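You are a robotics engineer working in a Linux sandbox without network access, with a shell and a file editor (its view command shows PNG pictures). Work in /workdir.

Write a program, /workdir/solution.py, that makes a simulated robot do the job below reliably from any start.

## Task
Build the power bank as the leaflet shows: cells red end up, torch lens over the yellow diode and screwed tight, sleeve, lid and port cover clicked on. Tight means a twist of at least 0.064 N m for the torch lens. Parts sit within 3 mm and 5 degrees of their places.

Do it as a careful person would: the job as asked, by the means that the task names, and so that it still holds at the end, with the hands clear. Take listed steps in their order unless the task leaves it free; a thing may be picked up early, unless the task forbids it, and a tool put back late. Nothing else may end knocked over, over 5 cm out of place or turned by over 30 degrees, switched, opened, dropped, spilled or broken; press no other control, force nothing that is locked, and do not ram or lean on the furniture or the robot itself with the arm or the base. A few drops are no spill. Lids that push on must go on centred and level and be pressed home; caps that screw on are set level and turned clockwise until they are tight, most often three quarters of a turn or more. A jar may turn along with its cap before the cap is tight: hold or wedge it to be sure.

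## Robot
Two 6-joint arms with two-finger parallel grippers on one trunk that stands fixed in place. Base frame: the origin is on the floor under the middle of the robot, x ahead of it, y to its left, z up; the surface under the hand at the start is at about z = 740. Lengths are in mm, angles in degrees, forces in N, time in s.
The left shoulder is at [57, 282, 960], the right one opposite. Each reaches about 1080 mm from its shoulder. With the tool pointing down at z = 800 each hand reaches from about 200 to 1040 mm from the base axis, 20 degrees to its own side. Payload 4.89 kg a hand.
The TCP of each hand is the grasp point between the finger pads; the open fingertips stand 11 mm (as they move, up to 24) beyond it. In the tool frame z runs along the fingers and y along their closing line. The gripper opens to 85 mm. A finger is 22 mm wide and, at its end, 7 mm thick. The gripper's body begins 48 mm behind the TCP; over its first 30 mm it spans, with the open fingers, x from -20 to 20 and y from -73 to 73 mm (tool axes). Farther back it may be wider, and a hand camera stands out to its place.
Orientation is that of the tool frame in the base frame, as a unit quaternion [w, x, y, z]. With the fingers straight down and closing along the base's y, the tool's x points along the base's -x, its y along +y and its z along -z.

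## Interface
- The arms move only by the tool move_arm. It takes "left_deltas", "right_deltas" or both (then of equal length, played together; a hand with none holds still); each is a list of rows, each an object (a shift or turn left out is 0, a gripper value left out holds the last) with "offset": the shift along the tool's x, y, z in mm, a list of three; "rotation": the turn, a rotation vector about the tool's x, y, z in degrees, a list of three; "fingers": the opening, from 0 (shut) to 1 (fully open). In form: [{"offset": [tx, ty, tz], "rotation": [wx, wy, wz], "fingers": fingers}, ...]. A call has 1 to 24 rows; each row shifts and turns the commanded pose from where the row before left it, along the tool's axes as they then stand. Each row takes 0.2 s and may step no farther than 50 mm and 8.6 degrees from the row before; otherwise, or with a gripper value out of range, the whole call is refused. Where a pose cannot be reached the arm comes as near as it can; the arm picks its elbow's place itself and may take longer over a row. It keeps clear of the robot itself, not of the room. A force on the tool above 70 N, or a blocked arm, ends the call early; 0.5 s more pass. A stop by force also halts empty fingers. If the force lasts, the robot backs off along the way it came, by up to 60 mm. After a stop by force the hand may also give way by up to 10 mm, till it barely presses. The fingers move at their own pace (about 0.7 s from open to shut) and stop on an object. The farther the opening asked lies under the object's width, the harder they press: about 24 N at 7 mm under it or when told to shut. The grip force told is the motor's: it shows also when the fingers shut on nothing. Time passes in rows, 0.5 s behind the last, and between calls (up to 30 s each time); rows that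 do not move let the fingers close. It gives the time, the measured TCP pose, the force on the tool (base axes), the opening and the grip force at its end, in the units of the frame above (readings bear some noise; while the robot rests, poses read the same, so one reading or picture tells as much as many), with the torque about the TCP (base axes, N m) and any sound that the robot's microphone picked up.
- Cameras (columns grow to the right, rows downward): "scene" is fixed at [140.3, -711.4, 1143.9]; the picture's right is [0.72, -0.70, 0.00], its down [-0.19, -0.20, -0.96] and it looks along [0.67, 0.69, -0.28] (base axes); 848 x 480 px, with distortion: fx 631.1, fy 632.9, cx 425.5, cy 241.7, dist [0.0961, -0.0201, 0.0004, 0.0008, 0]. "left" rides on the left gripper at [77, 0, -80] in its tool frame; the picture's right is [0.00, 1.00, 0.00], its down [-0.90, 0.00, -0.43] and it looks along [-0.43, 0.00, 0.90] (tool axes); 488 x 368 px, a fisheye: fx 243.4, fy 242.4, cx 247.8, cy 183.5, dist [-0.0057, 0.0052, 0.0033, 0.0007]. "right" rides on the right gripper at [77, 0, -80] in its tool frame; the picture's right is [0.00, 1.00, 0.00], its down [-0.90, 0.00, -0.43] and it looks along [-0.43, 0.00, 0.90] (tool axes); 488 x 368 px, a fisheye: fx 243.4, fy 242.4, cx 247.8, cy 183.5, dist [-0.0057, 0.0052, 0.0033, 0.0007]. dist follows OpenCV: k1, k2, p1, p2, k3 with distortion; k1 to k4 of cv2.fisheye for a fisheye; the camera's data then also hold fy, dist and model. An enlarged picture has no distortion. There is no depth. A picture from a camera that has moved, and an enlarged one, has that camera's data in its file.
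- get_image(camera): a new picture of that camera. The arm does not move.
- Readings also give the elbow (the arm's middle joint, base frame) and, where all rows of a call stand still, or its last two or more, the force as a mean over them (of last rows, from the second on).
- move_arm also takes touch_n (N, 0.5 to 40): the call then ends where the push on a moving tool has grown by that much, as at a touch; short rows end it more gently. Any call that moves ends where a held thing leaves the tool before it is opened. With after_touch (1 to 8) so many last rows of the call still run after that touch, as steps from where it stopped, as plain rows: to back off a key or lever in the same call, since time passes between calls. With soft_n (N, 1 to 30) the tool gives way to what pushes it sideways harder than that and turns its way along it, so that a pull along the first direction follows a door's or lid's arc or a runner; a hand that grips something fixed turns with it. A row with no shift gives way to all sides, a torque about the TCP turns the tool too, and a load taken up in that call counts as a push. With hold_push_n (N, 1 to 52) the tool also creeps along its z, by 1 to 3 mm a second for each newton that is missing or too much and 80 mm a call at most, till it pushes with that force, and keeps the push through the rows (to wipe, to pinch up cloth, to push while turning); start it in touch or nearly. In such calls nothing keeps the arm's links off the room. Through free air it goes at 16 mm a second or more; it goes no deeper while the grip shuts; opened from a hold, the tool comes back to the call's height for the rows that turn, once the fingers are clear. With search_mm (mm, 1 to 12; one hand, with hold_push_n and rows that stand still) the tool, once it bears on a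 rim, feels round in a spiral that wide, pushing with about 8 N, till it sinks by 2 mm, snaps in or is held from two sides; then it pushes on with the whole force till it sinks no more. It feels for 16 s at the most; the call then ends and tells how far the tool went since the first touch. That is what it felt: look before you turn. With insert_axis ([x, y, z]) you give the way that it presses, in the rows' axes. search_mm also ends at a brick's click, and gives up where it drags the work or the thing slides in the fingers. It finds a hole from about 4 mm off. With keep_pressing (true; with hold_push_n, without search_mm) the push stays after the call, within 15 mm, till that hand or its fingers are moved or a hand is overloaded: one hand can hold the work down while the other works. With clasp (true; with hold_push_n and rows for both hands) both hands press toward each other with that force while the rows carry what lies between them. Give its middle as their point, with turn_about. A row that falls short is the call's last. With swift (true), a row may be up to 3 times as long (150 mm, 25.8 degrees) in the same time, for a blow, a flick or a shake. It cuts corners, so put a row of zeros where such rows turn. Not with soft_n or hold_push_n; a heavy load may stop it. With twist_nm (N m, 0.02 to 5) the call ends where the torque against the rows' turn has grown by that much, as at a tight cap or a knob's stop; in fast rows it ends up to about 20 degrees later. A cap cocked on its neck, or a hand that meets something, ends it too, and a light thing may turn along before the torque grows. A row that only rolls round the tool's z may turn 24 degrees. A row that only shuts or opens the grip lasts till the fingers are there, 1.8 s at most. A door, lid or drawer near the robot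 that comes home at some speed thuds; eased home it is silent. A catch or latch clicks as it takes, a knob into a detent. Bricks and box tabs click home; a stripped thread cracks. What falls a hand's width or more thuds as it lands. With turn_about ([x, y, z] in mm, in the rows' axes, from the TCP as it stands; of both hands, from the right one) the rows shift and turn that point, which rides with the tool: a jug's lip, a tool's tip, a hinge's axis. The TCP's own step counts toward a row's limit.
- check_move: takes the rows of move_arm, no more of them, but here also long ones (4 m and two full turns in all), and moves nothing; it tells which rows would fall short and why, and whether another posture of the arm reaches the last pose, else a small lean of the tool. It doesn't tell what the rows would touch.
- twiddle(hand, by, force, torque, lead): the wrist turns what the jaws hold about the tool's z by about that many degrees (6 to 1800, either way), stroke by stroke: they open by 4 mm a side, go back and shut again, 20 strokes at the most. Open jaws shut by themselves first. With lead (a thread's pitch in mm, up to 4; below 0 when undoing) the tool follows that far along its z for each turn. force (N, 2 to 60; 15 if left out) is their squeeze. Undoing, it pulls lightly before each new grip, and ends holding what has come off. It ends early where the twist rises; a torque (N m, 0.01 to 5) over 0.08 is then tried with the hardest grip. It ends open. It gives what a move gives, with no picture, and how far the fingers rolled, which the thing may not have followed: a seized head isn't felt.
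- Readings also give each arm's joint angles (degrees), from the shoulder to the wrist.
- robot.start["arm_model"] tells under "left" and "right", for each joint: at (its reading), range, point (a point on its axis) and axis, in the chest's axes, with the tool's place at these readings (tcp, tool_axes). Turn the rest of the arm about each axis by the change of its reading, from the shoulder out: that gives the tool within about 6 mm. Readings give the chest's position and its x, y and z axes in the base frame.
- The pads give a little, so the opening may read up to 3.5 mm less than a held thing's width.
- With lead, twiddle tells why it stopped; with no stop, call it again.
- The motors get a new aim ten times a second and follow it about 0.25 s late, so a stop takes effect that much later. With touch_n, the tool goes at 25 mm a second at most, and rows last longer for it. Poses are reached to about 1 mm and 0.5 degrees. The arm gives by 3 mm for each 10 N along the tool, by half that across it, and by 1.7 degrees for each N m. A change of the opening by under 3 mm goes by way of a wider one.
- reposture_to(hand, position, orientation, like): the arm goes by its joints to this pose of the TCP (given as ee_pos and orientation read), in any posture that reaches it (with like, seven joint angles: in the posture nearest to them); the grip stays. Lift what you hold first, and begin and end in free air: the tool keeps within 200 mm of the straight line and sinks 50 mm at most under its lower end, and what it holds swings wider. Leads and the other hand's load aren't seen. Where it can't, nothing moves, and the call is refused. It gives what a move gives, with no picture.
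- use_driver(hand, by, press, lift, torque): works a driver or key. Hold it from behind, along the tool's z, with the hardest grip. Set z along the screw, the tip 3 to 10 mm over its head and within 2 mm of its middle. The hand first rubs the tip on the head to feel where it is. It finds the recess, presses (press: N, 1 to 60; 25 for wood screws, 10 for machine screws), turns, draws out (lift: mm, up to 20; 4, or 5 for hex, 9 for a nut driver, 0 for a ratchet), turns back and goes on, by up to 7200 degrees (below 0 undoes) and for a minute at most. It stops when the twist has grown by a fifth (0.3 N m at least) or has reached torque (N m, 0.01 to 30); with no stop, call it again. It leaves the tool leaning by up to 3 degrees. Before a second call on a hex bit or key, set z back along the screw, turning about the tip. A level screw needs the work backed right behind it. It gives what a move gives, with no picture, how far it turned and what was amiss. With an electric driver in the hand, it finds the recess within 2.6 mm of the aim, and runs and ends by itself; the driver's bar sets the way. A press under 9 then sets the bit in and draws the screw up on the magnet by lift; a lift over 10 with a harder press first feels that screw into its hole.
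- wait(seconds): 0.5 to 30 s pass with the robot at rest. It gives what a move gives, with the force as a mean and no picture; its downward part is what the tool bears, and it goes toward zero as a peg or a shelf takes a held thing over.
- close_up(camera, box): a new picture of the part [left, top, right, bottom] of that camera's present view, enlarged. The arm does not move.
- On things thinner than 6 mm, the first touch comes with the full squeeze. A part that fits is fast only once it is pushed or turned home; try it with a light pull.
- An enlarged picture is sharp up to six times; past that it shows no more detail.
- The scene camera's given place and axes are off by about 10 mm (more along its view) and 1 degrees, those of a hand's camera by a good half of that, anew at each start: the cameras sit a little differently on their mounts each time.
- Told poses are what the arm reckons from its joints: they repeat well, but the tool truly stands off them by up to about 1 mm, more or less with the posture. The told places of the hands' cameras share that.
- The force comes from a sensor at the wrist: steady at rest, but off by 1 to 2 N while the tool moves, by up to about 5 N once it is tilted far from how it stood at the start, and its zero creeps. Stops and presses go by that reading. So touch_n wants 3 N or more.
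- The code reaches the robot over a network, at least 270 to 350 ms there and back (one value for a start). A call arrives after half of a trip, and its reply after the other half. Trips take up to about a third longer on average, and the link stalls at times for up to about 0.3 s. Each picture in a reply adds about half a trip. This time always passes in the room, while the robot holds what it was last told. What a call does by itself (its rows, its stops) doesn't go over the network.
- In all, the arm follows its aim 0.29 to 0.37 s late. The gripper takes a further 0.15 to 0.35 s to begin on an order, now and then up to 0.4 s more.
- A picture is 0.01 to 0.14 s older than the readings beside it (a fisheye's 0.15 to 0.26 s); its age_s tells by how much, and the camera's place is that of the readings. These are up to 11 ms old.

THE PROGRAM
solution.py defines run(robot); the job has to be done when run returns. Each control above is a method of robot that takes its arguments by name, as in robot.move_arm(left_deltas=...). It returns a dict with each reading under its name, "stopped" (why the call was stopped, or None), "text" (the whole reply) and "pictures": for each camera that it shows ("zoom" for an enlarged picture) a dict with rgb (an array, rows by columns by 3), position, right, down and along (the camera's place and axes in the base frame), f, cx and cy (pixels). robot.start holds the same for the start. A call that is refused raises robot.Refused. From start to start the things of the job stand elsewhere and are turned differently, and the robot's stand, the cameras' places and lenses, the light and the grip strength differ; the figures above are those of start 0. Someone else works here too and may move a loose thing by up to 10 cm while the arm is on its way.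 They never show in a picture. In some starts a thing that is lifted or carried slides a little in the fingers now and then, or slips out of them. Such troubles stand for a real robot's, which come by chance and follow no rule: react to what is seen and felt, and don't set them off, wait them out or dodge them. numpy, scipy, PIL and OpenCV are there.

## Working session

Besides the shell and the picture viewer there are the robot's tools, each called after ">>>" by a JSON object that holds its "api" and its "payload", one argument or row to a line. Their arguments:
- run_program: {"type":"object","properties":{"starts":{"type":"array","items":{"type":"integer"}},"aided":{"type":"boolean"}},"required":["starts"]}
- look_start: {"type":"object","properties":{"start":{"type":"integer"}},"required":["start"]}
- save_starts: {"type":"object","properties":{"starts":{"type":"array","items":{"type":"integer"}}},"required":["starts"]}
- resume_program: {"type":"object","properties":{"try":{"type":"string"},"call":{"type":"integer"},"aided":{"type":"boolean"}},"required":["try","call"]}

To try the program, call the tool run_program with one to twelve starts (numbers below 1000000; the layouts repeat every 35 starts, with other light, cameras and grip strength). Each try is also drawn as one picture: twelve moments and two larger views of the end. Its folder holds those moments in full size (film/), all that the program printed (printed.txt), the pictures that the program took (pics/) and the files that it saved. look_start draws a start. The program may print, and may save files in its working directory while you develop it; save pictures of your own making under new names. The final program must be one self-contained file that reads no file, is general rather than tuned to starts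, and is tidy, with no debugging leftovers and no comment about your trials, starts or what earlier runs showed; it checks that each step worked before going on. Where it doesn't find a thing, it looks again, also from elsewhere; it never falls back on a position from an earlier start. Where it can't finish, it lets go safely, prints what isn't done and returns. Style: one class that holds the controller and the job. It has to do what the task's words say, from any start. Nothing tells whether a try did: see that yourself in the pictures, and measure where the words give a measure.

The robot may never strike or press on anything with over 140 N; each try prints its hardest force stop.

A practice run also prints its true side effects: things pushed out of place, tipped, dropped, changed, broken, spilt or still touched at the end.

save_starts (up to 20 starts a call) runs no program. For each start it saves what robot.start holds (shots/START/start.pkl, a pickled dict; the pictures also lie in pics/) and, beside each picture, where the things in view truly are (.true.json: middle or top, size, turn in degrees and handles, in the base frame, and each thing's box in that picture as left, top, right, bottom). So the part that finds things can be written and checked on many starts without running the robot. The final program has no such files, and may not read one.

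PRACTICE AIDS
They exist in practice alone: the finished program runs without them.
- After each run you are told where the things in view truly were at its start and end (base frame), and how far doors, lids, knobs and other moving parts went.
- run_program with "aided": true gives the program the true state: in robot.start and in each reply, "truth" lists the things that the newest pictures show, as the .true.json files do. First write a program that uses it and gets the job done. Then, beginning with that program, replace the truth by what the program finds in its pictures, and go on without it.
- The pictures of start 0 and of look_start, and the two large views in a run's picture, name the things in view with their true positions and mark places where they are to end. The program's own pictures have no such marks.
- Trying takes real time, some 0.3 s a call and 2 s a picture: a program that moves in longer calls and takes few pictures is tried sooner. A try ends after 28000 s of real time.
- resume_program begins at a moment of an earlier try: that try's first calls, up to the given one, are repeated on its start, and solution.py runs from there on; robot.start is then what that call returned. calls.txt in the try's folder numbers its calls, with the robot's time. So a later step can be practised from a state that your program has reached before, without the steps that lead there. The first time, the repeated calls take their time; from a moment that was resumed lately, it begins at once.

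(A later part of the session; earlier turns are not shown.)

```bash
cd /workdir; sed -n 1,360p src/f_class.py
```

```text
class PowerBankBuilder:
    """Moves the arms, keeps track of the parts and builds the power bank.

    InterruptedError ends one attempt at a step; RuntimeError ends the job.
    """

    def __init__(self, robot):
        self.robot, self.reading = robot, robot.start
        self.arms = [self.make_arm(name, side) for name, side in (("right", -1), ("left", 1))]
        self.bench = rigid(z=TABLE_HEIGHT + MAT.thickness)
        self.fixtures = NOTHING
        self.parts, self.sounds, self.failed_grips = [], [], []
        self.jig = self.stack = self.stack_view = self.last_seen = None
        self.steps_done = 0

    def make_arm(self, name, side):
        picture = self.reading["pictures"][name]
        arm = Record(name=name, side=side, mount=np.eye(4), load=None, tare=np.zeros(3), lens=picture,
                     base=np.add(self.reading["chest position"], self.reading["arm_model"][name]["point"][0]))
        arm.aim = self.tool_pose(arm)
        arm.camera = inv(arm.aim) @ frame(picture["position"], np.array([picture[k] for k in ("right", "down", "along")]).T)
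        arm.home = rigid(*(arm.base + (400, -20 * side, 60))) @ FINGERS_DOWN
        return arm

    # Readings and motion

    def call(self, control, **arguments):
        try:
            self.reading = getattr(self.robot, control)(**arguments)
        except self.robot.Refused as refusal:
            raise InterruptedError(f"{control} was refused ({refusal})") from refusal
        self.sounds.append(str(self.reading.get("heard", "")))

    def latched(self, since):
        """Whether the last sound of a catch since that call was its taking."""
        return re.findall("snap|pop", " ".join(self.sounds[since:]))[-1:] == ["snap"]

    def tool_pose(self, arm):
        w, x, y, z = self.reading[f"{arm.name}_orientation"]
        return frame(self.reading[f"{arm.name}_ee_pos"], Rotation.from_quat([x, y, z, w]).as_matrix())

    def opening(self, arm):
        return self.reading[f"{arm.name}_grip_width"]

    def force(self, arm):
        return self.reading[f"{arm.name}_wrist_force"] - arm.tare

    def twist(self, arm):
        return self.reading[f"{arm.name}_ft_torque"][2]

    def move(self, arm, route, step=45.0, rest=1, **options):
        """Follows a route and rests at its end; tells whether nothing stopped the hand."""
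        rows, reached = rows_through(arm.aim, route, step)
        rows += [{"offset": [0, 0, 0]}] * rest
        track = np.array([arm.aim, *reached])
        for first in range(0, len(rows), 24):
            self.call("move_arm", **{f"{arm.name}_deltas": rows[first:first + 24]}, **options)
            stopped = self.reading["stopped"] or any("out of reach" in key for key in self.reading)
            if stopped:
                break
        actual = self.tool_pose(arm)
        if not stopped:
            arm.aim = track[-1]
            if options or rest < 3 and abs(self.force(arm)[2]) < 3:
                error = np.r_[0.3 * (inv(arm.aim) @ actual)[:3, 3], 0.2 * turn_between(arm.aim, actual)]
                arm.aim = arm.aim @ nudge(error)
        elif "as was asked" in self.reading["text"]:
            row = np.argmin(norm((track[1:, :3, 3] + track[:-1, :3, 3]) / 2 - actual[:3, 3], axis=1))
            way = unit(track[row + 1, :3, 3] - track[row, :3, 3])
            arm.aim = shifted(track[row + 1], way * (way @ (actual[:3, 3] - track[row + 1, :3, 3])))
        else:
            arm.aim = actual
        self.check_load(arm)
        return not stopped

    def grip(self, arm, opening):
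        self.call("move_arm", **{f"{arm.name}_deltas": [{"fingers": min(opening / 85, 1.0)}]})

    def check_load(self, arm):
        part = arm.load
        if part and self.opening(arm) < part.width - 3:
            part.pose, arm.load = shifted(part.pose, (self.tool_pose(arm)[:3, 3] - part.pose[:3, 3]) / 2), None
            self.lose(part, "left the fingers")

    def things(self, without=None):
        """The solids of what stands on the bench."""
        held = [arm.load for arm in self.arms] + [without]
        return np.vstack([self.fixtures] + [posed(part.pose, part.kind.solids) for part in self.parts
                                            if not any(part is other for other in held)])

    def obstacles(self, without=None):
        return np.vstack([posed(self.bench, FLOOR), self.things(without)])

    def moving_solids(self, arm, opening=None):
        openings = [self.opening(arm), opening or self.opening(arm)]
        hand = hand_solids(max(openings), min(openings))
        return np.vstack([hand, posed(arm.load.hold, arm.load.kind.solids)]) if arm.load else hand

    def aloft(self, arm, pose, moving):
        """The pose, raised until the moving solids are at cruising height and clear of everything."""
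        obstacles = self.obstacles()
        pose = shifted(pose, UP * max(0, self.bench[2, 3] + CRUISE_HEIGHT - lowest(posed(pose, moving))))
        for _ in range(80):
            if clearance(posed(within_reach(arm, pose), moving), obstacles) > 12:
                break
            pose = shifted(pose, 4 * UP)
        return within_reach(arm, pose)

    def travel(self, arm, pose, opening=None):
        """Rises, sets the fingers and goes over everything to a pose, or to the nearest free one above it."""
        for other in self.arms:
            if other is not arm and pose is not arm.home and norm(other.aim[:3, 3] - other.home[:3, 3]) > 30:
                self.travel(other, other.home)
        moving = self.moving_solids(arm, opening)
        way_up = column(arm, arm.aim, self.aloft(arm, arm.aim, moving)[2, 3] - arm.aim[2, 3])[-2::-1]
        fingers = [opening] if opening and abs(opening - self.opening(arm)) > 2 else []
        crossing = [self.aloft(arm, passed, moving) for passed in between(arm, way_up[-1], self.aloft(arm, pose, moving))]
        order = np.arange(len(crossing))
        heights = np.array([passed[2, 3] for passed in crossing])
        rises = (heights - 15 * np.maximum(abs(order[:, None] - order) - 1, 0)).max(1) - heights
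        ramps = [within_reach(arm, shifted(passed, rise * UP)) for passed, rise in zip(crossing, rises)]
        if not self.move(arm, way_up + fingers + ramps + crossing[-1:]):
            raise InterruptedError(f"the {arm.name} arm was stopped on its way")

    def lower(self, arm, pose, step=5.0, touch=5.0, near=2.0):
        """Feels its way down to a pose; tells whether it came that near before it bore on something."""
        for _ in range(8):
            if self.move(arm, column(arm, pose, max(arm.aim[2, 3] - pose[2, 3], 0)), step, rest=0, touch_n=touch):
                return True
            touched = self.tool_pose(arm)[2, 3]
            if touched < pose[2, 3] + near:
                return True
            self.move(arm, [shifted(arm.aim, -2.5 * UP)], rest=2)
            if touched - self.tool_pose(arm)[2, 3] < 1.2:
                break
        self.ease(arm, 2)
        return False

    def ease(self, arm, pull=0.0):
        """Takes the push off the tool, or pulls it up by some millimetres."""
        self.move(arm, [shifted(arm.aim, UP * (self.tool_pose(arm)[2, 3] - arm.aim[2, 3] + pull))], step=2, rest=3)

    # Looking

    def look(self, arm, point, radius):
        """A close-up of the room within a radius of a point."""
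        tool, lens = self.tool_pose(arm), arm.lens
        ray = carried(inv(tool @ arm.camera), point)
        middle = (lens["cx"], lens["cy"]) + lens["f"] * np.arccos(unit(ray)[2]) * unit(ray[:2])
        size, half = np.array(lens["rgb"].shape[1::-1]), max(lens["f"] * np.arctan(radius / norm(ray)), 32)
        middle = np.clip(middle, half / 2, size - half / 2)
        box = np.r_[np.maximum(middle - half, 0), np.minimum(middle + half, size)]
        picture = self.robot.close_up(camera=arm.name, box=[int(edge) for edge in box])["pictures"]["zoom"]
        view = make_view(picture, arm.mount, posed(tool, np.vstack([finger_solids(self.opening(arm)), PALM])))
        view.arm, view.tool = arm, tool
        return view

    def visit(self, arm, point, distance, radius, turn=0.0, tilt=-5.0, ahead=20.0):
        """Brings the camera to that distance from a point, which it sees that far ahead of the tool's axis."""
        axes = rigid(yaw=heading(point - arm.base) + turn) @ FINGERS_DOWN @ rigid(pitch=tilt)
        sight = distance * rigid(pitch=-ahead)[:3, 2]
        self.travel(arm, shifted(axes, point - carried(axes, arm.camera[:3, 3] + sight)), 85)
        return self.look(arm, point, radius)

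    def nearest_arm(self, point):
        return min(self.arms, key=lambda arm: norm(point - arm.base))

    def ground(self, point):
        x, y, _ = carried(inv(self.bench), point)
        on_mat = MAT.xs[0] < x < MAT.xs[1] and MAT.ys[0] < y < MAT.ys[1]
        return self.bench[2, 3] - (0 if on_mat else MAT.thickness)

    def settle(self, view, kind, model, pose, others):
        """Fits a loose part; one that is about level on the table, the mat or its strips is put there exactly."""
        small = not kind.period or size_of(kind) < 30
        lean, spin = 0.1 if small else 5, 1 if kind.period else 0.001
        pose = fit_model([view], model, pose, [10, 10, 1, 0.1, 0.1, 10 * spin], others, reaches=(5, 4)).pose
        fit = fit_model([view], model, pose, [10, 10, 2 if small else 6, lean, lean, 10 * spin], others)
        top, ground = carried(fit.pose, kind.height * UP), self.ground(fit.pose[:3, 3])
        level = min([ground, ground + 8] if kind.height < 3 else [ground], key=lambda z: abs(z - fit.pose[2, 3]))
        if abs(level - fit.pose[2, 3]) > (12 if small else 5) or slant(fit.pose[:3, 2]) > 7:
            return fit
        sight = view.camera[:3, 3] - top
        x, y, _ = top + sight * (level + kind.height - top[2]) / sight[2]
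        resting = fit_model([view], model, rigid(x, y, level, heading(fit.pose[:3, 0])),
                            [3, 3, 0.1 if small else 0.5, 0.05, 0.05, 3 * spin], others, reaches=(1.5, 1, 0.7))
        return resting if resting.score > fit.score - (0.2 if small else 0.1) else fit

    def detect(self, view, kind, guess, radius, others, count=3):
        """Loose parts of a kind that a picture shows near the guess, the surest first."""
        fits = [self.settle(view, kind, model, pose, others) for model in kind.looks
                for pose in propose(view, model, guess, radius, np.arange(0, kind.period or 1, 4), count)]
        return sorted((fit for fit in fits if fit.score > GOOD_SCORE), key=merit, reverse=True)

    def measure(self, view, kind, guess, spread, others, radius=6, least=0.4):
        """The pose of a part that is known to be near the guess, or None if the picture does not show it there."""
        spread = np.multiply(spread, [1, 1, 1, 1, 1, 1 if kind.period else 0.001])
        fits = [fit_model([view], model, pose, spread, others, least=least) for model in kind.looks
                for pose in [guess, *propose(view, model, guess, radius, (-4, 0, 4) if kind.period else (0,), 1)]]
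        best = max(fits, key=merit)
        return best.pose if best.score > GOOD_SCORE else None

    def find_jig(self):
        arm, kind = self.arms[0], KINDS["jig"]
        for x, y in itertools.product((880, 760, 1000), (-40, 130, -210)):
            guess = rigid(x, y, self.bench[2, 3])
            view = self.visit(arm, guess[:3, 3], 380, 200)
            for fit in self.detect(view, kind, guess, 160, NOTHING):
                self.jig = Record(kind=kind, pose=fit.pose, fitted=True)
                self.parts.append(self.jig)
                return
        raise RuntimeError("the jig was not found")

    def calibrate(self, arm):
        """Finds how the camera really sits on the hand from several views of the jig."""
        jig, model = self.jig, self.jig.kind.looks[0]
        sides = ((0, 0, 25), (45, 15, 38), (80, -12, 15), (20, -25, 5), (-45, 15, 38), (-80, -12, 15), (-20, -25, 5))
        views = [self.visit(arm, jig.pose[:3, 3], 210, 90, *side) for side in sides]
        sightings = []
        for view in views:
            sight = unit(jig.pose[:3, 3] - view.camera[:3, 3])
            for depth in (0, 8, -8):
                pose = self.measure(view, jig.kind, shifted(jig.pose, depth * sight), [10, 10, 10, 2, 2, 3], NOTHING, 30)
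                if pose is not None:
                    sightings.append((view, pose))
                    break
        if len(sightings) < 4:
            raise RuntimeError(f"the {arm.name} camera does not see the jig")
        corners = np.array([(x, y, 0) for x in (-65, 65) for y in (-33, 33)])
        start = rigid(*jig.pose[:2, 3], self.bench[2, 3], heading(jig.pose[:3, 0]))

        def mismatch(change):
            true = carried(start @ nudge(change[:6]), corners)
            gaps = [carried(view.camera @ nudge(change[6:]) @ inv(view.camera) @ pose, corners) - true for view, pose in sightings]
            return np.r_[np.ravel(gaps), change / (20, 20, 0.3, 0.01, 0.01, 5, 8, 8, 8, 1, 1, 1)]

        change = least_squares(mismatch, np.zeros(12)).x
        for view in views:
            view.camera = view.camera @ nudge(change[6:])
        fit = fit_model(views, model, start @ nudge(change[:6]), [5, 5, 0.3, 0.05, 0.05, 2], NOTHING,
                        [5, 5, 5, 1, 1, 1], reaches=(3, 2, 1.5, 1, 1, 0.7, 0.7, 0.7))
        if fit.score < GOOD_SCORE:
            raise RuntimeError(f"the {arm.name} camera could not be calibrated")
        arm.mount = arm.mount @ nudge(change[6:]) @ fit.mount
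        self.bench = rigid(*fit.pose[:2, 3], self.bench[2, 3], heading(fit.pose[:3, 0]) % 180 - 90)
        self.stack = jig.pose = self.bench @ rigid(yaw=-90)
        self.fixtures = posed(self.bench, np.vstack([STANDS, FURNITURE]))

    # Finding the parts

    def missing(self, name):
        return sum(step.name == name for step in STEPS) - sum(part.kind.name == name for part in self.parts)

    def loose(self, kind):
        return [part for part in self.parts if part.kind is kind and not part.fitted]

    def forget(self, part):
        self.parts = [other for other in self.parts if other is not part]

    def add_sightings(self, views):
        """Takes up those of the missing parts that the views show, the large ones first."""
        for kind in sorted((KINDS[name] for name in GRIPS if self.missing(name)), key=size_of, reverse=True):
            others = self.obstacles()
            fits = [fit for view in views
                    for fit in self.detect(view, kind, view.middle, 160, others, 14 if kind.name == "cell" else 3)]
            for fit in sorted(fits, key=merit, reverse=True):
                taken = np.vstack([posed(self.bench, np.vstack([FLOOR, FURNITURE]))] + [posed(p.pose, p.kind.solids) for p in self.parts])
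                if self.missing(kind.name) and clearance(posed(fit.pose, kind.solids), taken) > -0.8 * min(kind.height, 6):
                    self.parts.append(Record(kind=kind, pose=fit.pose, model=None, fitted=False))

    def overlook(self, x, y, turn):
        """A wide view of the bench around a point."""
        middle = self.bench @ rigid(x, y)
        view = self.visit(self.nearest_arm(middle[:3, 3]), middle[:3, 3], 330, 165, turn)
        view.middle = middle
        return view

    def survey(self):
        for spots in SURVEYS:
            if any(self.missing(name) for name in GRIPS):
                self.add_sightings([self.overlook(*spot) for spot in spots])

    def levelled(self, kind, pose):
        """The pose at rest on the ground, if a part is that near to it. Round parts get their x turned down."""
        if not kind.period and 30 < slant(pose[:3, 2]) < 170:
            pose = pose @ rigid(yaw=heading(-pose[2, :3]))
        turn = max(UPRIGHT + ON_END + ON_SIDE + UPSIDE_DOWN, key=lambda turn: turn[2, :3] @ pose[2, :3])
        middle, tilt = middle_of(kind, pose), np.radians(slant(turn[2, :3], pose[2, :3]))
        level = rigid(*middle[:2], self.ground(middle), heading((pose @ inv(turn))[:3, 0])) @ resting(kind, turn)
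        return level if np.hypot(norm(middle_of(kind, level) - middle), size_of(kind) * tilt) < 3 else pose

    def likeliest(self, part, fits, count, play):
        """The best fits that differ from each other and in which a part rests on something, within that play."""
        kind, others, chosen = part.kind, self.things(part), []
        for fit in sorted(fits, key=lambda fit: -fit.merit):
            solids, middle = posed(fit.pose, kind.solids), middle_of(kind, fit.pose)
            height = lowest(solids) - self.ground(middle)
            resting = -play < height < 20 + play or height > 0 and clearance(solids, others[len(self.fixtures):]) < play
            new = all(norm(middle - middle_of(kind, other.pose)) > 6 or slant(fit.pose[:3, 2], other.pose[:3, 2]) > 15
                      for other in chosen)
            if len(chosen) < count and resting and new and clearance(solids, others) > -7:
                chosen.append(fit)
        return chosen

    def examine(self, views, part):
        """How a part, lying any way up near where it was thought to be, best fits several pictures at once."""
        kind, others, middle = part.kind, self.things(part), middle_of(part.kind, part.pose)
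        ground = rigid(*middle[:2], max(self.ground(middle), middle[2] - 20))
        starts = self.likeliest(part, [fit for view in views for fit in glimpses(view, kind, [ground], 25, others)], 16, 20)
        fits = [fit_freely(views, kind, start.model, start.pose, others, (8, 6, 4, 3, 2, 1.5, 1, 1)) for start in starts]
        fit = next(iter(self.likeliest(part, fits, 1, 6)), None)
        if fit and not kind.period and 80 < slant(fit.pose[:3, 2]) < 100:
            fit.score = score_if_rocking(views, fit, others)
        return fit

    def inspect(self, arm, part):
        """Looks from several sides how a part lies; tells whether it is about where it was thought to be."""
        middle, radius = middle_of(part.kind, part.pose), max(size_of(part.kind) + 30, 60)
        sides = ((-100, 0, 10), (-50, -5, 20), (0, -5, 20), (50, -5, 20), (100, 0, 10))
        fit = self.examine([self.visit(arm, middle, 220, radius, *side) for side in sides], part)
        if not fit or fit.score < FAIR_SCORE:
            return False
        part.pose, part.model = self.levelled(part.kind, fit.pose), fit.model
        return True

    def search(self, kind, spots):
        """Looks over spots of the bench for a missing part, and closely at whatever resembles it."""
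        part, inspected = Record(kind=kind, fitted=False), []
        for spot in spots:
            view = self.overlook(*spot)
            fits = glimpses(view, kind, [shifted(view.middle, height * UP) for height in (0, 25, 70)], 160, self.things())
            for fit in self.likeliest(part, fits, 2, 20):
                part.pose, middle = fit.pose, middle_of(kind, fit.pose)
                if fit.score > FAINT_SCORE and all(norm(middle - other) > 15 for other in inspected):
                    inspected.append(middle)
                    if self.inspect(self.nearest_arm(middle), part):
                        self.parts.append(part)
                        return

    def retrieve(self, kind):
        """Looks for a part that was just lost; when no other one is left, all over the bench."""
        if self.last_seen is not None and self.missing(kind.name):
            x, y, _ = carried(inv(self.bench), self.last_seen)
            self.search(kind, [(x, y, turn) for turn in (0, 60, -60)])
        self.last_seen = None
        if not self.loose(kind):
            self.search(kind, SEARCH + FAR_SEARCH)
        if not self.loose(kind):
            raise RuntimeError(f"the {kind.name} was not found")

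    # Planning

    def easiest(self, arm, tools, solids, obstacles, like, rise, spare):
        """The cost and the pose of that tool pose to which the arm comes down most easily.

        Its last way, so high, has to be straight, with that much stretch to spare.
        """
        ranked, best = [], (np.inf, None)
        for tool in downward(tools):
            joints = posture(arm, tool)
```

```bash
cd /workdir; sed -n 361,700p src/f_class.py
```

```text
            slack = min(joints.slack, posture(arm, shifted(tool, rise * UP)).slack)
            if slack >= spare and abs(joints.roll) < 168 and joints.height > -60:
                rolling = abs(joints.roll) + (0 if like is None else abs(joints.roll - posture(arm, like).roll))
                failures = sum(norm(tool[:3, 3] - failed[:3, 3]) < 10 and abs(tool[:3, 1] @ failed[:3, 1]) > 0.94
                               for failed in self.failed_grips)
                ranked.append((rolling / 60 + max(15 - slack, 0) / 5 + norm(tool[:3, 3] - arm.base) / 100 + 8 * failures, tool))
        for cost, tool in sorted(ranked, key=lambda entry: entry[0]):
            if cost < best[0]:
                way = np.vstack([posed(pose, solids) for pose in column(arm, tool, 75)])
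                gap = clearance(way, obstacles, 8)
                cost += 3 * max(3 - gap, 0) + (8 - gap) / 3 if gap > 0.2 else np.inf
                best = (cost, tool) if cost < best[0] else best
        return best

    def way_to_pick(self, arm, part, grasp, poses, like=None, spare=2):
        solids = hand_solids(grasp.opening, grasp.width)
        return self.easiest(arm, poses @ grasp.tool, solids, self.obstacles(part), like, 20, spare)

    def way_to_place(self, arm, part, grasp, places, fitting, spare=2):
        rise = 5 + fitting * max(step.lead for step in STEPS if step.name == part.kind.name)
        fingers = NOTHING if fitting else posed(rigid(z=-3.5), finger_solids(grasp.width + 14, grasp.width))
        return self.easiest(arm, placing_tools(places, grasp.hold), np.vstack([HAND_BODY, fingers]),
                            self.obstacles(part), arm.aim, rise, spare)

    def plan(self, part, places, fitting):
        """The handiest arm and grasp to bring a part to one of the places, or None."""
        best, poses = Record(cost=np.inf), same_poses(part.kind, part.pose)
        if not part.kind.period and 30 < slant(part.pose[:3, 2]) < 150:
            poses = [part.pose @ rigid(yaw=yaw) for yaw in ((0, 180) if slant(part.pose[:3, 2]) < 60 else (0,))]
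        suitable = [grasp for grasp in grasps(part, fitting) if len(placing_tools(places, grasp.hold))]
        for grasp, arm in itertools.product(suitable, self.arms):
            cost = grasp.cost + 2 * (not self.stack_view or self.stack_view.arm is not arm)
            if (cost + 12 < best.cost and self.way_to_pick(arm, part, grasp, poses, None, 4)[1] is not None
                    and clearance(hand_solids(grasp.width + 2, grasp.width + 2), posed(grasp.hold, part.kind.solids)) > 0):
                place_cost, place = self.way_to_place(arm, part, grasp, places, fitting, 6)
                if cost + place_cost + 6 < best.cost:
                    pick_cost, pick = self.way_to_pick(arm, part, grasp, poses, place, 4)
                    if cost + place_cost + pick_cost < best.cost:
                        best = Record(cost=cost + place_cost + pick_cost, part=part, arm=arm, grasp=grasp, pick=pick, place=place)
        return best if best.cost < np.inf else None

    def places_aside(self, kind):
        """Lists of places on the table with room for the fingers; those in which the part ends nearer to upright first."""
        others = np.vstack([posed(part.pose, part.kind.solids) for part in self.parts])
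        spots = [self.bench @ rigid(x, y, -MAT.thickness) for x, y in PUT_DOWN_SPOTS]
        spots = [spot for spot in spots if clearance(posed(spot, post(2 * size_of(kind) + 30, 0, 80)), others) > 0]
        ways = [UPRIGHT, LEANING if kind.height < 20 else [], ON_END, ON_SIDE + UPSIDE_DOWN]
        return [np.array([spot @ rigid(yaw=yaw) @ resting(kind, turn) for turn in turns for spot in spots[:3] for yaw in range(0, 360, 30)])
                for turns in ways if turns and spots]

    # Handling

    def glance(self, arm, part):
        """Tells whether one picture shows the part where it was thought to be, and corrects its pose."""
        kind = part.kind
        view = self.look(arm, middle_of(kind, part.pose), size_of(kind) + 18)
        if part.model:
            fit = fit_model([view], part.model, part.pose, [0.5] * 6, self.things(part), reaches=(2, 1.5, 1, 1))
            pose = self.levelled(kind, fit.pose) if fit.score > FAIR_SCORE else None
        else:
            pose = next((fit.pose for fit in self.detect(view, kind, part.pose, 12, self.obstacles(part), 2)), None)
        if pose is not None:
            part.pose = pose
        return pose is not None

    def pick(self, plan):
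        """Looks at the part once more and takes it."""
        arm, part, grasp = plan.arm, plan.part, plan.grasp
        self.travel(arm, plan.pick, grasp.opening)
        in_sight = self.glance(arm, part)
        if not in_sight and not self.inspect(arm, part):
            self.lose(part, "was not where it had been seen")
        part.pose = nearest(same_poses(part.kind, part.pose), plan.pick @ inv(grasp.tool))
        _, tool = self.way_to_pick(arm, part, grasp, [part.pose])
        if tool is None:
            raise InterruptedError(f"the {part.kind.name} needs another grasp")
        if not in_sight:
            self.travel(arm, tool, grasp.opening)
        self.failed_grips.append(tool)
        if not self.lower(arm, shifted(tool, -2 * grasp.scrapes * UP), near=2 + 2 * grasp.scrapes):
            self.lose(part, "could not be reached")
        self.grip(arm, 0)
        if abs(self.opening(arm) - grasp.width) > 3:
            self.let_go(arm, max(grasp.opening, self.opening(arm) + 8))
            self.lose(part, "was not caught")
        self.failed_grips.pop()
        arm.load, part.hold, part.width, part.model = part, grasp.hold, grasp.width, None

    def lose(self, part, reason):
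        self.forget(part)
        self.last_seen = part.pose[:3, 3]
        raise InterruptedError(f"the {part.kind.name} {reason}")

    def let_go(self, arm, opening):
        if arm.load:
            arm.load.pose, arm.load = self.tool_pose(arm) @ arm.load.hold, None
        self.move(arm, [opening, *column(arm, arm.aim, 30)[:1]], step=10, rest=0)

    def measure_hold(self, arm):
        """Looks how the part lies in the fingers; tells whether it could be seen."""
        part, tool = arm.load, self.tool_pose(arm)
        guess, others = tool @ part.hold, self.obstacles()
        view = self.look(arm, carried(guess, part.kind.height / 2 * UP), size_of(part.kind) + 12)
        spread = [3, 0.5, 1, 0.5, 3, 1] if size_of(part.kind) > 30 else [3, 0.5, 0.3, 0.3, 0.3, 1]
        pose = self.measure(view, part.kind, guess, spread, others, 10, 0.2)
        if pose is not None:
            part.hold = inv(tool) @ pose
        return pose is not None

    def put_aside(self, arm):
        """Puts the held part on a free place of the table, as near to upright as the hand can turn it."""
        part = arm.load
        tools = (self.way_to_place(arm, part, part, places, False)[1] for places in self.places_aside(part.kind))
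        tool = next((tool for tool in tools if tool is not None), None)
        if tool is None:
            raise RuntimeError(f"there is no room to put the {part.kind.name} down")
        place = tool @ part.hold
        self.travel(arm, tool)
        self.lower(arm, shifted(tool, 10 * UP))
        self.lower(arm, shifted(tool, -8 * UP), 1.5, 3, near=30)
        self.let_go(arm, part.width + 14)
        part.pose = place

    def sight_stack(self, step, plan):
        """Measures the part that the next one goes on, with the hand turned as it will be for fitting it."""
        arm, kind, view = plan.arm, step.on, self.stack_view
        guess = self.stack @ rigid(z=LEVELS[kind.name])
        top = carried(guess, kind.height * UP)
        fresh = view and view.arm is arm and norm(turn_between(view.tool, plan.place)) < 45
        for turn in (None, 40, -40):
            if turn:
                view = self.visit(arm, top, 190, 85, turn)
            elif not fresh:
                self.travel(arm, shifted(plan.place, 60 * UP), 85)
                view = self.stack_view = self.look(arm, top, 85)
            pose = self.measure(view, kind, guess, [2, 2, 0.7, 0.3, 0.3, 1], grown(self.obstacles(), -1), 4)
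            if pose is not None:
                self.stack = rigid(*pose[:2, 3], self.bench[2, 3], heading(pose[:3, 0]))
                return
        self.stack_view, self.last_seen = None, top
        raise InterruptedError(f"the {kind.name} was not seen in its place")

    def insert(self, arm, step, place):
        """Slides the held part into its place, feeling around where it catches."""
        part = arm.load
        if not self.measure_hold(arm):
            raise InterruptedError(f"the {step.name} was not seen in the fingers")
        _, tool = self.way_to_place(arm, part, part, [place], True)
        if tool is None:
            raise InterruptedError(f"the {step.name} lies badly in the fingers")
        tips = lowest(posed(tool, finger_solids(self.opening(arm))))
        tool = shifted(tool, UP * max(place[2, 3] + step.ledge - tips, 0))
        entry = shifted(tool, UP * (step.lead + 3))
        self.move(arm, column(arm, entry, max(arm.aim[2, 3] - entry[2, 3], 0)), step=15, rest=3)
        arm.tare = arm.tare + self.force(arm)
        beyond = 0 if step.falls else 3
        play = 2 + (THREAD_LENGTH if step.screws else 3 if step.clicks else 0)
        for x, y in FEELING:
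            if self.lower(arm, shifted(tool, (x, y, -beyond)), 3 if step.lead > 20 else 2, 3, beyond + play):
                return
        raise InterruptedError(f"the {step.name} did not go in")

    def click_home(self, arm, step, since):
        """Presses until the catch takes, giving way sideways, and tries it with a light pull."""
        for _ in range(20):
            force = self.force(arm)
            if self.latched(since) and force[2] > 2 or force[2] > step.clicks:
                break
            self.move(arm, [shifted(arm.aim, (0.1 * force[0], 0.1 * force[1], -1.5))], rest=3)
        holds = self.latched(since)
        if step.pull:
            self.ease(arm)
            resting = arm.aim
            self.ease(arm, step.pull)
            holds = self.force(arm)[2] < -3
            self.move(arm, [resting], step=2, rest=2)
        if not holds:
            raise InterruptedError(f"the {step.name} did not click")

    def screw_on(self, arm):
        """Runs the lens down its thread and tightens it to the measured twist."""
        part = arm.load
        part.pose, arm.load = self.tool_pose(arm) @ part.hold, None
        for _ in range(5):
            self.call("twiddle", hand=arm.name, by=500, torque=0.08, lead=THREAD_PITCH, force=8)
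            if self.reading["stopped"]:
                break
        arm.aim = self.tool_pose(arm)
        self.move(arm, [arm.aim @ rigid(yaw=-60 - posture(arm, arm.aim).roll)], rest=6)
        slack = self.twist(arm)
        self.grip(arm, part.width - 5.5)
        twists = []
        for _ in range(30):
            self.move(arm, [arm.aim @ rigid(yaw=3)], rest=5)
            twists.append(self.twist(arm) - slack)
            if min(twists[-2:]) > LENS_TORQUE:
                return
        self.let_go(arm, 40)
        raise InterruptedError("the torch lens did not get tight")

    def confirm(self, arm, part, place):
        """Looks whether the part sits in its place."""
        kind, top = part.kind, carried(self.stack, (place[2, 3] - self.stack[2, 3] + part.kind.height) * UP)
        self.travel(arm, shifted(arm.aim, 35 * UP), 85)
        view = self.stack_view = self.look(arm, top, 85)
        for turn in (40, -40, None):
            pose = self.measure(view, kind, place, [2, 2, 2, 2, 2, 2] if kind.period else [2, 2, 0.5, 0.1, 0.1, 1], grown(self.obstacles(part), -1))
            if pose is not None and sits(kind, pose, place):
                part.pose = pose
                return
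            if turn:
                view = self.visit(arm, top, 190, 85, turn)
        self.lose(part, "was not seen to sit right")

    # The job

    def fasten(self, arm, step, since):
        """Clicks or screws the held part on where its step says so, and lets go of it."""
        width = arm.load.width
        if step.clicks:
            self.click_home(arm, step, since)
        if step.screws:
            self.screw_on(arm)
        self.let_go(arm, width + 12)

    def fit(self, step, plan):
        arm, part = plan.arm, plan.part
        self.sight_stack(step, plan)
        self.pick(plan)
        place = nearest(same_poses(part.kind, self.stack @ step.offset), plan.place @ part.hold)
        self.travel(arm, place @ inv(part.hold))
        since, self.stack_view = len(self.sounds), None
        self.insert(arm, step, place)
        self.fasten(arm, step, since)
        part.pose = place
        self.confirm(arm, part, place)
        part.fitted = True

    def adopt(self, step, part, places):
        """Finishes a step whose part has turned out to be in its place already."""
        self.stack_view = None
        if step.clicks or step.screws:
            plan = self.plan(part, places, True)
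            if not plan:
                raise RuntimeError(f"the {step.name} cannot be gripped in its place")
            self.pick(plan)
            self.fasten(plan.arm, step, len(self.sounds))
        part.fitted = True

    def plan_aside(self, parts):
        plans = (self.plan(part, places, False) for places in self.places_aside(parts[0].kind) for part in parts)
        return next(filter(None, plans), None)

    def plan_rearranging(self, parts):
        """A plan that brings one of the parts to where it can be taken better, or else takes a neighbour away."""
        plan = self.plan_aside(parts)
        around = sorted((clearance(posed(part.pose, part.kind.solids), posed(other.pose, other.kind.solids), 90), number)
                        for part in parts for number, other in enumerate(self.parts)
                        if not other.fitted and other.kind is not part.kind)
        for gap, number in around:
            if not plan and gap < 90:
                plan = self.plan_aside([self.parts[number]])
        if not plan:
            raise RuntimeError(f"the {parts[0].kind.name} cannot be gripped where it lies")
        return plan

    def attempt(self, step):
        """Fits the step's part, or else makes it easier to fit; tells whether the step is done."""
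        kind = KINDS[step.name]
        places = same_poses(kind, self.stack @ step.offset)
        loose = sorted(self.loose(kind), key=lambda part: norm(part.pose[:3, 3] - self.stack[:3, 3]))
        on_stack = [part for part in loose if clearance(posed(part.pose, kind.solids), posed(self.stack, OVER_THE_JIG)) < 0]
        for part in on_stack:
            if sits(kind, part.pose, places[0], 5 if step.clicks or step.screws else 2.7):
                self.adopt(step, part, places)
                return True
        handy = [part for part in loose if not on_stack and (kind.period or slant(part.pose[:3, 2]) < 8)]
        plan = next(filter(None, (self.plan(part, places, True) for part in handy)), None)
        if plan:
            self.fit(step, plan)
            return True
        plan = self.plan_rearranging(on_stack or loose)
        self.pick(plan)
        self.put_aside(plan.arm)
        return False

    def empty_hands(self):
        for arm in self.arms:
            if arm.load:
                self.put_aside(arm)

    def carry_out(self, step):
        self.failed_grips = []
        for _ in range(ATTEMPTS):
            try:
                self.empty_hands()
                self.retrieve(KINDS[step.name])
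                if self.attempt(step):
                    return
            except InterruptedError as trouble:
                print(f"Trying again: {trouble}.")
        raise RuntimeError(f"the {step.name} could not be fitted")

    def prepare(self):
        for arm in self.arms:
            self.travel(arm, arm.home)
        self.find_jig()
        for arm in self.arms:
            self.calibrate(arm)
        self.survey()

    def withdraw(self):
        """Puts down what the hands hold and takes them clear of the bench."""
        for _ in range(3):
            try:
                self.empty_hands()
                for arm in self.arms:
                    self.travel(arm, arm.home)
                return
            except (RuntimeError, InterruptedError) as trouble:
                print(f"While withdrawing: {trouble}.")

    def build(self):
        try:
            if self.stack is None:
                self.prepare()
            for step in STEPS[self.steps_done:]:
                self.carry_out(step)
                self.steps_done += 1
            print("The power bank is built.")
        except (RuntimeError, InterruptedError) as trouble:
            print(f"Stopped: {trouble}. Not done: {', '.join(step.name for step in STEPS[self.steps_done:])}.")
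        self.withdraw()


def run(robot):
    PowerBankBuilder(robot).build()
```

```bash
cd /workdir; cat dev/wrap.py dev/wrapper_solution.py dev/mode_drops.py dev/mode_flip.py dev/which.py dev/tv.py dev/ed.py; ls runs | tail -20
```

```text
"""dev wrapper: logs calls, views, fits and states"""
import sys,pickle,time,traceback,os,importlib,copy
sys.path.insert(0,'/workdir/dev')
import numpy as np, cv2
import core
from core import *
np.set_printoptions(suppress=True,linewidth=200,precision=2)
def desc(T): return 'None' if T is None else f"{T[:3,3]} yaw {heading(T[:3,0]):.1f} tilt {slant(T[:3,2]):.1f}"
NAMES={'cell':'battery cell','deep holder':'deep cell','shallow holder':'shallow cell','sleeve':'case sleeve','lid':'top lid','jig':'bottom s'}
class Spy:
    def __init__(s,robot,n=0):
        s.r=robot; s.start=robot.start; s.Refused=robot.Refused; s.n=n; s.pics=0; s.log=open('log.txt','w',buffering=1); s.owner=None; s.t0=time.time(); s.truth=None; s.sabotage=lambda part:False; s.rng=np.random.default_rng()
    def __getattr__(s,name):
        f=getattr(s.r,name)
        def g(**kw):
            who='>'.join([fr.name for fr in traceback.extract_stack()[:-1] if fr.filename.endswith('core.py') and fr.name not in('call','run','build','carry_out','attempt','move','<listcomp>')][-3:])
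            arm=name=='move_arm' and [a for a in s.owner.arms if a.name+'_deltas' in kw][0]
            if arm and arm.load and who.endswith('travel') and s.sabotage(arm.load):
                rows=kw[arm.name+'_deltas']; k=min(len(rows)-1,int(s.rng.choice([1,2,2,3,3,4,5,7])))
                rows=[dict(x) for x in rows[:k+3]]; rows[k]['fingers']=min(1,(arm.load.width+8)/85)
                f(**{arm.name+'_deltas':rows}); s.n+=1; print('    DROPPED',arm.load.kind.name,'row',k,file=s.log); print('(test drop',arm.load.kind.name,k,')')
                r=dict(f(**{arm.name+'_deltas':[{'fingers':0}]})); r['stopped']='test drop'; s.n+=1
            else:
                r=f(**kw); s.n+=1
            if name=='close_up':
                z=dict(r['pictures']['zoom']); h=kw['camera']; z['jpg']=cv2.imencode('.png',z.pop('rgb'))[1]; z.update(hand=h,who=who,call=s.n,truth=r.get('truth')); s.truth=r.get('truth')
                b=s.owner; arm=[a for a in b.arms if a.name==h][0]; z.update(tool=b.tool_pose(arm),w=b.opening(arm),mount=arm.mount.copy())
                pickle.dump(z,open('shots.stream','ab')); print(f'{s.n} pic#{s.pics} {h} {who}',file=s.log); s.pics+=1
            else:
                h=kw.get('hand') or ('left' if 'left_deltas' in kw else 'right')
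                ex={k:v for k,v in r.items() if not k.startswith(('left_','right_','chest','stopped in')) and 'joints allow' not in k and k not in ('time','stopped','text','pictures','truth')}
                st=r['stopped'] or ''; st='TOUCH' if 'as was asked' in st and 'hand on' not in st else st
                print(f"{s.n} t{r['time']:.0f}/{time.time()-s.t0:.0f} {h[0]} {who} n{len(kw.get(h+'_deltas',[]))} at {r[h+'_ee_pos']} F {r[h+'_wrist_force']} Tz {r[h+'_ft_torque'][2]} w {r[h+'_grip_width']}",st,ex or '',file=s.log)
            return r
        return g
class Dev(core.PowerBankBuilder):
    def say(s,*a): print('   ',*a,file=s.robot.log)
    def look(s,*a):
        v=super().look(*a); v.n=s.robot.pics-1; v.truth=s.robot.truth; return v
    def true_of(s,view,kind,pose):
        T=getattr(view,'truth',None) or []; T=T if isinstance(T,list) else T.get('things',[])
        c=carried(pose,kind.height/2*UP); T=[t for t in T if NAMES.get(kind.name,kind.name) in t['name']]
        if not T: return ''
        t=min(T,key=lambda t:norm(c-t['centre'])); return f"| mid {c.round(1)} true {t['centre']} {t['yaw']} {t['tilt']}"
    def measure(s,view,kind,guess,spread,others,*a,**k):
        r=super().measure(view,kind,guess,spread,others,*a,**k)
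        pickle.dump(('measure',view.n,kind.name,guess,spread,others,a,r),open('fits.stream','ab'))
        s.say('measure',kind.name,desc(r),'' if r is None else f"d {(inv(guess)@r)[:3,3]} {turn_between(guess,r)} sc {LAST.get(id(r),0):.2f}",s.true_of(view,kind,guess if r is None else r)); return r
    def detect(s,view,kind,guess,radius,others,*a):
        r=super().detect(view,kind,guess,radius,others,*a)
        pickle.dump(('detect',view.n,kind.name,guess,radius,others,a,[f.pose for f in r]),open('fits.stream','ab'))
        if radius<100: s.say('detect',kind.name,[f'{desc(f.pose)} sc {f.score:.2f}' for f in r[:1]],s.true_of(view,kind,r[0].pose if r else guess))
        return r
    def inspect(s,arm,part):
        before=part.pose; t=time.process_time(); others=s.things(part); r=super().inspect(arm,part); f=LASTFIT[0]
        pickle.dump((s.robot.pics-5,part.kind.name,before,s.bench,[(p.kind.name,p.pose) for p in s.parts if p is not part],part.pose if r else None),open('inspects.stream','ab'))
        s.say('INSPECT',part.kind.name,'pics',s.robot.pics-5,'from',middle_of(part.kind,before),'->',r,f and f"{desc(f.pose)} sc {f.score:.2f} vis {f.visible:.2f} {'all' if f.model is part.kind.all_round else 'top'}",r and desc(part.pose),s.true_of(Record(truth=s.robot.truth),part.kind,part.pose),f'{time.process_time()-t:.0f}s'); return r
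    def examine(s,views,part):
        LASTFIT[0]=super().examine(views,part); return LASTFIT[0]
    def likeliest(s,part,fits,count,play):
        r=super().likeliest(part,fits,count,play)
        if count==2: s.say('candidates',[f"{middle_of(part.kind,f.pose).round()} tilt {slant(f.pose[:3,2]):.0f} sc {f.score:.2f}" for f in r])
        return r
    def glance(s,arm,part):
        before=part.pose; r=super().glance(arm,part)
        if part.model or not r: s.say('glance',r,'moved',middle_of(part.kind,part.pose)-middle_of(part.kind,before),turn_between(before,part.pose),'sc',round(LAST['score'],2),s.true_of(Record(truth=s.robot.truth),part.kind,part.pose))
        return r
    def search(s,kind,spots):
        pickle.dump((s.robot.pics,kind.name,spots,s.bench,[(p.kind.name,p.pose) for p in s.parts]),open('searches.stream','ab')); s.say('SEARCH',kind.name,len(spots),np.round(spots[0])); super().search(kind,spots); s.say('SEARCH END missing',s.missing(kind.name))
    def add_sightings(s,views):
        n=len(s.parts); super().add_sightings(views)
        for p in s.parts[n:]: s.say('found',p.kind.name,desc(p.pose))
    def plan(s,part,*a):
        t=time.process_time(); p=super().plan(part,*a)
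        s.say('plan','fit' if a[1] else f'aside{slant(a[0][0][:3,2]):.0f}',part.kind.name,desc(part.pose),f'{time.process_time()-t:.1f}s',p and f"{p.arm.name} cost {p.cost:.1f} grasp {p.grasp.tool[:3,3]} tilt {slant(-p.grasp.tool[:3,2]):.0f} open {p.grasp.opening} rolls {posture(p.arm,p.pick).roll:.0f} {posture(p.arm,p.place).roll:.0f}"); return p
    def lower(s,arm,pose,*a,**k):
        r=super().lower(arm,pose,*a,**k); t=s.tool_pose(arm); s.say('lowered',r,'off',t[:3,3]-pose[:3,3],turn_between(pose,t),f'slack {posture(arm,pose).slack:.0f}'); return r
    def calibrate(s,arm):
        super().calibrate(arm); s.say('mount',arm.name,arm.mount[:3,3],turn_between(np.eye(4),arm.mount),'bench',desc(s.bench))
    def save(s):
        os.makedirs('states',exist_ok=True); pickle.dump({k:v for k,v in vars(s).items() if k not in('robot',)},open(f'states/{s.robot.n}.pkl','wb'))
    def carry_out(s,step):
        s.save(); s.say(f'===== STEP {s.steps_done} {step.name} at call {s.robot.n} real {time.time()-s.robot.t0:.0f}'); super().carry_out(step)
    def attempt(s,step):
        s.save(); s.say('attempt at call',s.robot.n)
        try: return super().attempt(step)
        except (InterruptedError,RuntimeError) as e: s.say('TROUBLE',e); raise
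LAST={}
_fit=core.fit_model
def fit_logged(*a,**k):
    r=_fit(*a,**k); LAST[id(r.pose)]=LAST['score']=r.score; return r
core.fit_model=fit_logged
LASTFIT=[None]
def make(robot,state=None):
    if state is None:
        spy=Spy(robot); b=Dev(spy)
    else:
        spy=Spy(robot,int(os.path.basename(state)[:-4])); b=Dev.__new__(Dev); vars(b).update(pickle.load(open(state,'rb'))); b.robot=spy
        for p in b.parts: 
            p.kind=KINDS[p.kind.name]
    spy.owner=b; return b,spy
def main(robot):
    state=None
    if 'right' not in (robot.start.get('pictures') or {}): state=open('/workdir/dev/resume.txt').read().strip()
    b,spy=make(robot,state)
    try:
        mode=open('/workdir/dev/mode.py').read(); env=dict(globals(),b=b,spy=spy); exec(mode,env)
    except Exception: traceback.print_exc(file=sys.stdout); traceback.print_exc(file=spy.log)
    print('calls',spy.n,'pics',spy.pics,'real s',round(time.time()-spy.t0),'cpu',round(time.process_time()))
import sys; sys.path.insert(0,'/workdir/dev')
import wrap
def run(robot):
    wrap.main(robot)
def sab(part):
    key=(b.steps_done,)
    first=key not in done; done.add(key)
    return spy.rng.random()<(P.get(part.kind.name,.6) if first else .05)
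done=set(); P={'cell':.35}; spy.sabotage=sab
b.build()
b.prepare()
def turn_to(part,turns,blind):
    spots=[b.bench@rigid(x,y,-8) for x,y in PUT_DOWN_SPOTS]; others=np.vstack([posed(p.pose,p.kind.solids) for p in b.parts])
    spots=[s for s in spots if clearance(posed(s,post(2*size_of(part.kind)+30,0,80)),others)>0][:3]
    places=np.array([s@rigid(yaw=y)@resting(part.kind,t) for t in turns for s in spots for y in range(0,360,30)])
    plan=b.plan(part,places,False)
    if not plan: b.say('NOPLAN'); return False
    if blind: b.glance=lambda a,p:True
    try: b.pick(plan)
    finally:
        if blind: del b.glance
    b.places_aside=lambda k:[places]
    try: b.put_aside(plan.arm)
    finally: del b.places_aside
    return True
def peek(part):
    keep=part.pose; b.say('EXPECT',desc(keep),middle_of(part.kind,keep)); arm=b.nearest_arm(keep[:3,3])
    ok=b.inspect(arm,part)
    if not ok or slant(part.pose[:3,2],keep[:3,2])>40: part.pose=keep; return False
    return True
for name in ORDER:
    part=b.loose(KINDS[name])[0]
    try:
        b.say('#### FLIP',name)
        turn_to(part,UPRIGHT,False); peek(part)
        if name in('plus plate','circuit board','minus plate'):
            turn_to(part,UPRIGHT,False); peek(part); continue
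        turn_to(part,ON_END,True); peek(part)
        if name=='sleeve': turn_to(part,ON_SIDE,True)
        elif name!='cell': turn_to(part,UPSIDE_DOWN,True) or turn_to(part,[rigid(pitch=160),rigid(pitch=-160)],True)
        peek(part)
        b.say('#### RECOVER',name)
        b.forget(part); b.last_seen=part.pose[:3,3]+(30,30,0)
        for i in range(6):
            try:
                b.empty_hands()
                if b.last_seen is not None:
                    x,y,_=carried(inv(b.bench),b.last_seen); b.last_seen=None; b.search(part.kind,[(x,y,t) for t in (0,60,-60)])
                    if b.missing(name): break
                    part=b.parts[-1]
                if slant(part.pose[:3,2])<8: b.say('UPRIGHT AGAIN',b.inspect(b.nearest_arm(part.pose[:3,3]),part)); break
                plan=b.plan_rearranging([part]); b.pick(plan); b.put_aside(plan.arm)
            except InterruptedError as e: b.say('TROUBLE',e)
    except (InterruptedError,RuntimeError) as e: b.say('TROUBLE',e); b.empty_hands()
b.withdraw()
import json
_D=json.load(open('/workdir/dev/starts.json')); _k=np.r_[spy.start['right_ee_pos'],spy.start['left_ee_pos'],spy.start['pictures']['scene']['position']]
start=min(_D,key=lambda s:norm(_k-_D[s])); start=int(start) if norm(_k-_D[start])<1 else -1; print('start',start)
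def mode(name): exec(open(f'/workdir/dev/mode_{name}.py').read(),globals())
import sys,pickle,time,glob,os
sys.path.insert(0,'/workdir'); sys.path.insert(0,'/workdir/dev')
from ef import grid
import core
from core import *
np.set_printoptions(suppress=True,linewidth=200,precision=2)
NONE=slab(1,1,0,1)
def desc(T):
    return f"{T[:3,3]} yaw {heading(T[:3,0]):.1f} tilt {slant(T[:3,2]):.1f}"
def draw(view,model,pose,rgb,others=NONE,k=1):
    seen=find_edges(view,model,pose,.7,others); im=cv2.resize(np.ascontiguousarray(rgb[...,::-1]),None,fx=k,fy=k)
    ok=seen.found&(abs(seen.offsets)<0.3+0.6*seen.pixel)
    for u,v,o in zip(pixels(view,seen.points),seen.visible,ok):
        if abs(u).max()<5000: cv2.circle(im,tuple(int(a) for a in ((u+.5)*k-.5)*16),20,(255,255,0) if o else (255,0,255) if v else (128,128,128),-1,cv2.LINE_AA,4)
    return im
def M(e,h=0): return Record(edges=e,solids=NONE-np.r_[0,0,999,[0]*13],height=h,play=.3)
def dims(V,model,x,pose,free,others=NONE,dof=(0,1,5),solids=None):
    x=np.array(x,float); mk=lambda y:(M(model(*y)) if solids is None else Record(edges=model(*y),solids=solids,play=.3))
    for it in range(6):
        J=[];R=[]
        for v in V:
            s=find_edges(v,mk(x),pose,1.5 if it<2 else .8,others); cols=[]
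            if not s.found.any(): continue
            for k in free:
                y=x.copy(); y[k]+=1e-3; s2=facing_edges(v,mk(y),pose); cols.append((((s2.points-s.points)*s.normals).sum(1)/1e-3)[s.found])
            J.append(np.c_[np.array(cols).T.reshape(s.found.sum(),-1),edge_slopes(s,pose)[:,dof]]); R.append(s.offsets[s.found])
        J=np.vstack(J);R=np.concatenate(R); d=robust_step(J,R,.3,np.ones(J.shape[1])*5,np.zeros(J.shape[1])); x[list(free)]+=d[:len(free)]; c=np.zeros(6); c[list(dof)]=d[len(free):]; pose=pose@nudge(c)
    print(x,desc(pose),'med',np.median(abs(R)).round(3),len(R)); return x,pose
def rundir(n):
    a=str(n).split('/'); return glob.glob(f'/workdir/runs/{int(a[0]):03d}_start'+(a[1] if a[1:] else '*'))[0]
def load(n):
    S=[]
    with open(rundir(n)+'/shots.stream','rb') as f:
        while True:
            try: z=pickle.load(f)
            except EOFError: return S
            z['rgb']=cv2.imdecode(z.pop('jpg'),cv2.IMREAD_COLOR); S.append(z)
def view_of(z,mount=None):
    return make_view(z,z['mount'] if mount is None else mount,posed(z['tool'],np.vstack([finger_solids(z['w']),PALM])))
def label(im,t,sz=None):
    im=np.ascontiguousarray(im)
    if sz: k=sz/max(im.shape[:2]); im=cv2.resize(im,None,fx=k,fy=k,interpolation=cv2.INTER_AREA)
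    cv2.putText(im,t,(3,14),0,.5,(0,255,255),1); return im
def fits(n):
    F=[]
    with open(rundir(n)+'/fits.stream','rb') as f:
        while True:
            try: F.append(pickle.load(f))
            except EOFError: return F
if __name__=='__main__':
    S=load(sys.argv[1]); cols,sz=int(sys.argv[2]),int(sys.argv[3]); idx=[]
    for a in sys.argv[4:]:
        idx+=list(range(int(a.split('-')[0]),min(len(S),int(a.split('-')[-1])+1))) if a[0].isdigit() else [i for i,z in enumerate(S) if a in z['who']]
    grid([label(S[i]['rgb'][...,::-1],f"{i} {S[i]['hand'][0]} {S[i]['who'][-28:]}",sz) for i in idx],cols)
def sub(f,*pairs):
    f='/workdir/src/'+f; s=open(f).read()
    for a,b in zip(pairs[::2],pairs[1::2]):
        assert a in s,(f,a)
        s=s.replace(a,b)
    open(f,'w').write(s)
def redef(f,name,text):
    import re
    f='/workdir/src/'+f; s=open(f).read()
    m=re.search(r'^( *)def '+name+r'\(',s,re.M); ind=m.group(1)
    e=re.compile(r'^\n*'+r' {0,%d}[^ \n)\]]'%len(ind),re.M).search(s,s.index('\n',m.start())+1)
    end=e.start() if e else len(s)
    open(f,'w').write(s[:m.start()]+text.strip('\n')+'\n'+s[end:] if text.strip() else s[:m.start()]+s[end:].lstrip('\n'))
029_start14
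029_start2
029_start22
029_start3
029_start4
029_start5
029_start6
030_start22
031_start44
031_start48
031_start49
032_start0
032_start13
032_start17
032_start18
032_start21
032_start9
033_start0
033_start13
033_start17
```

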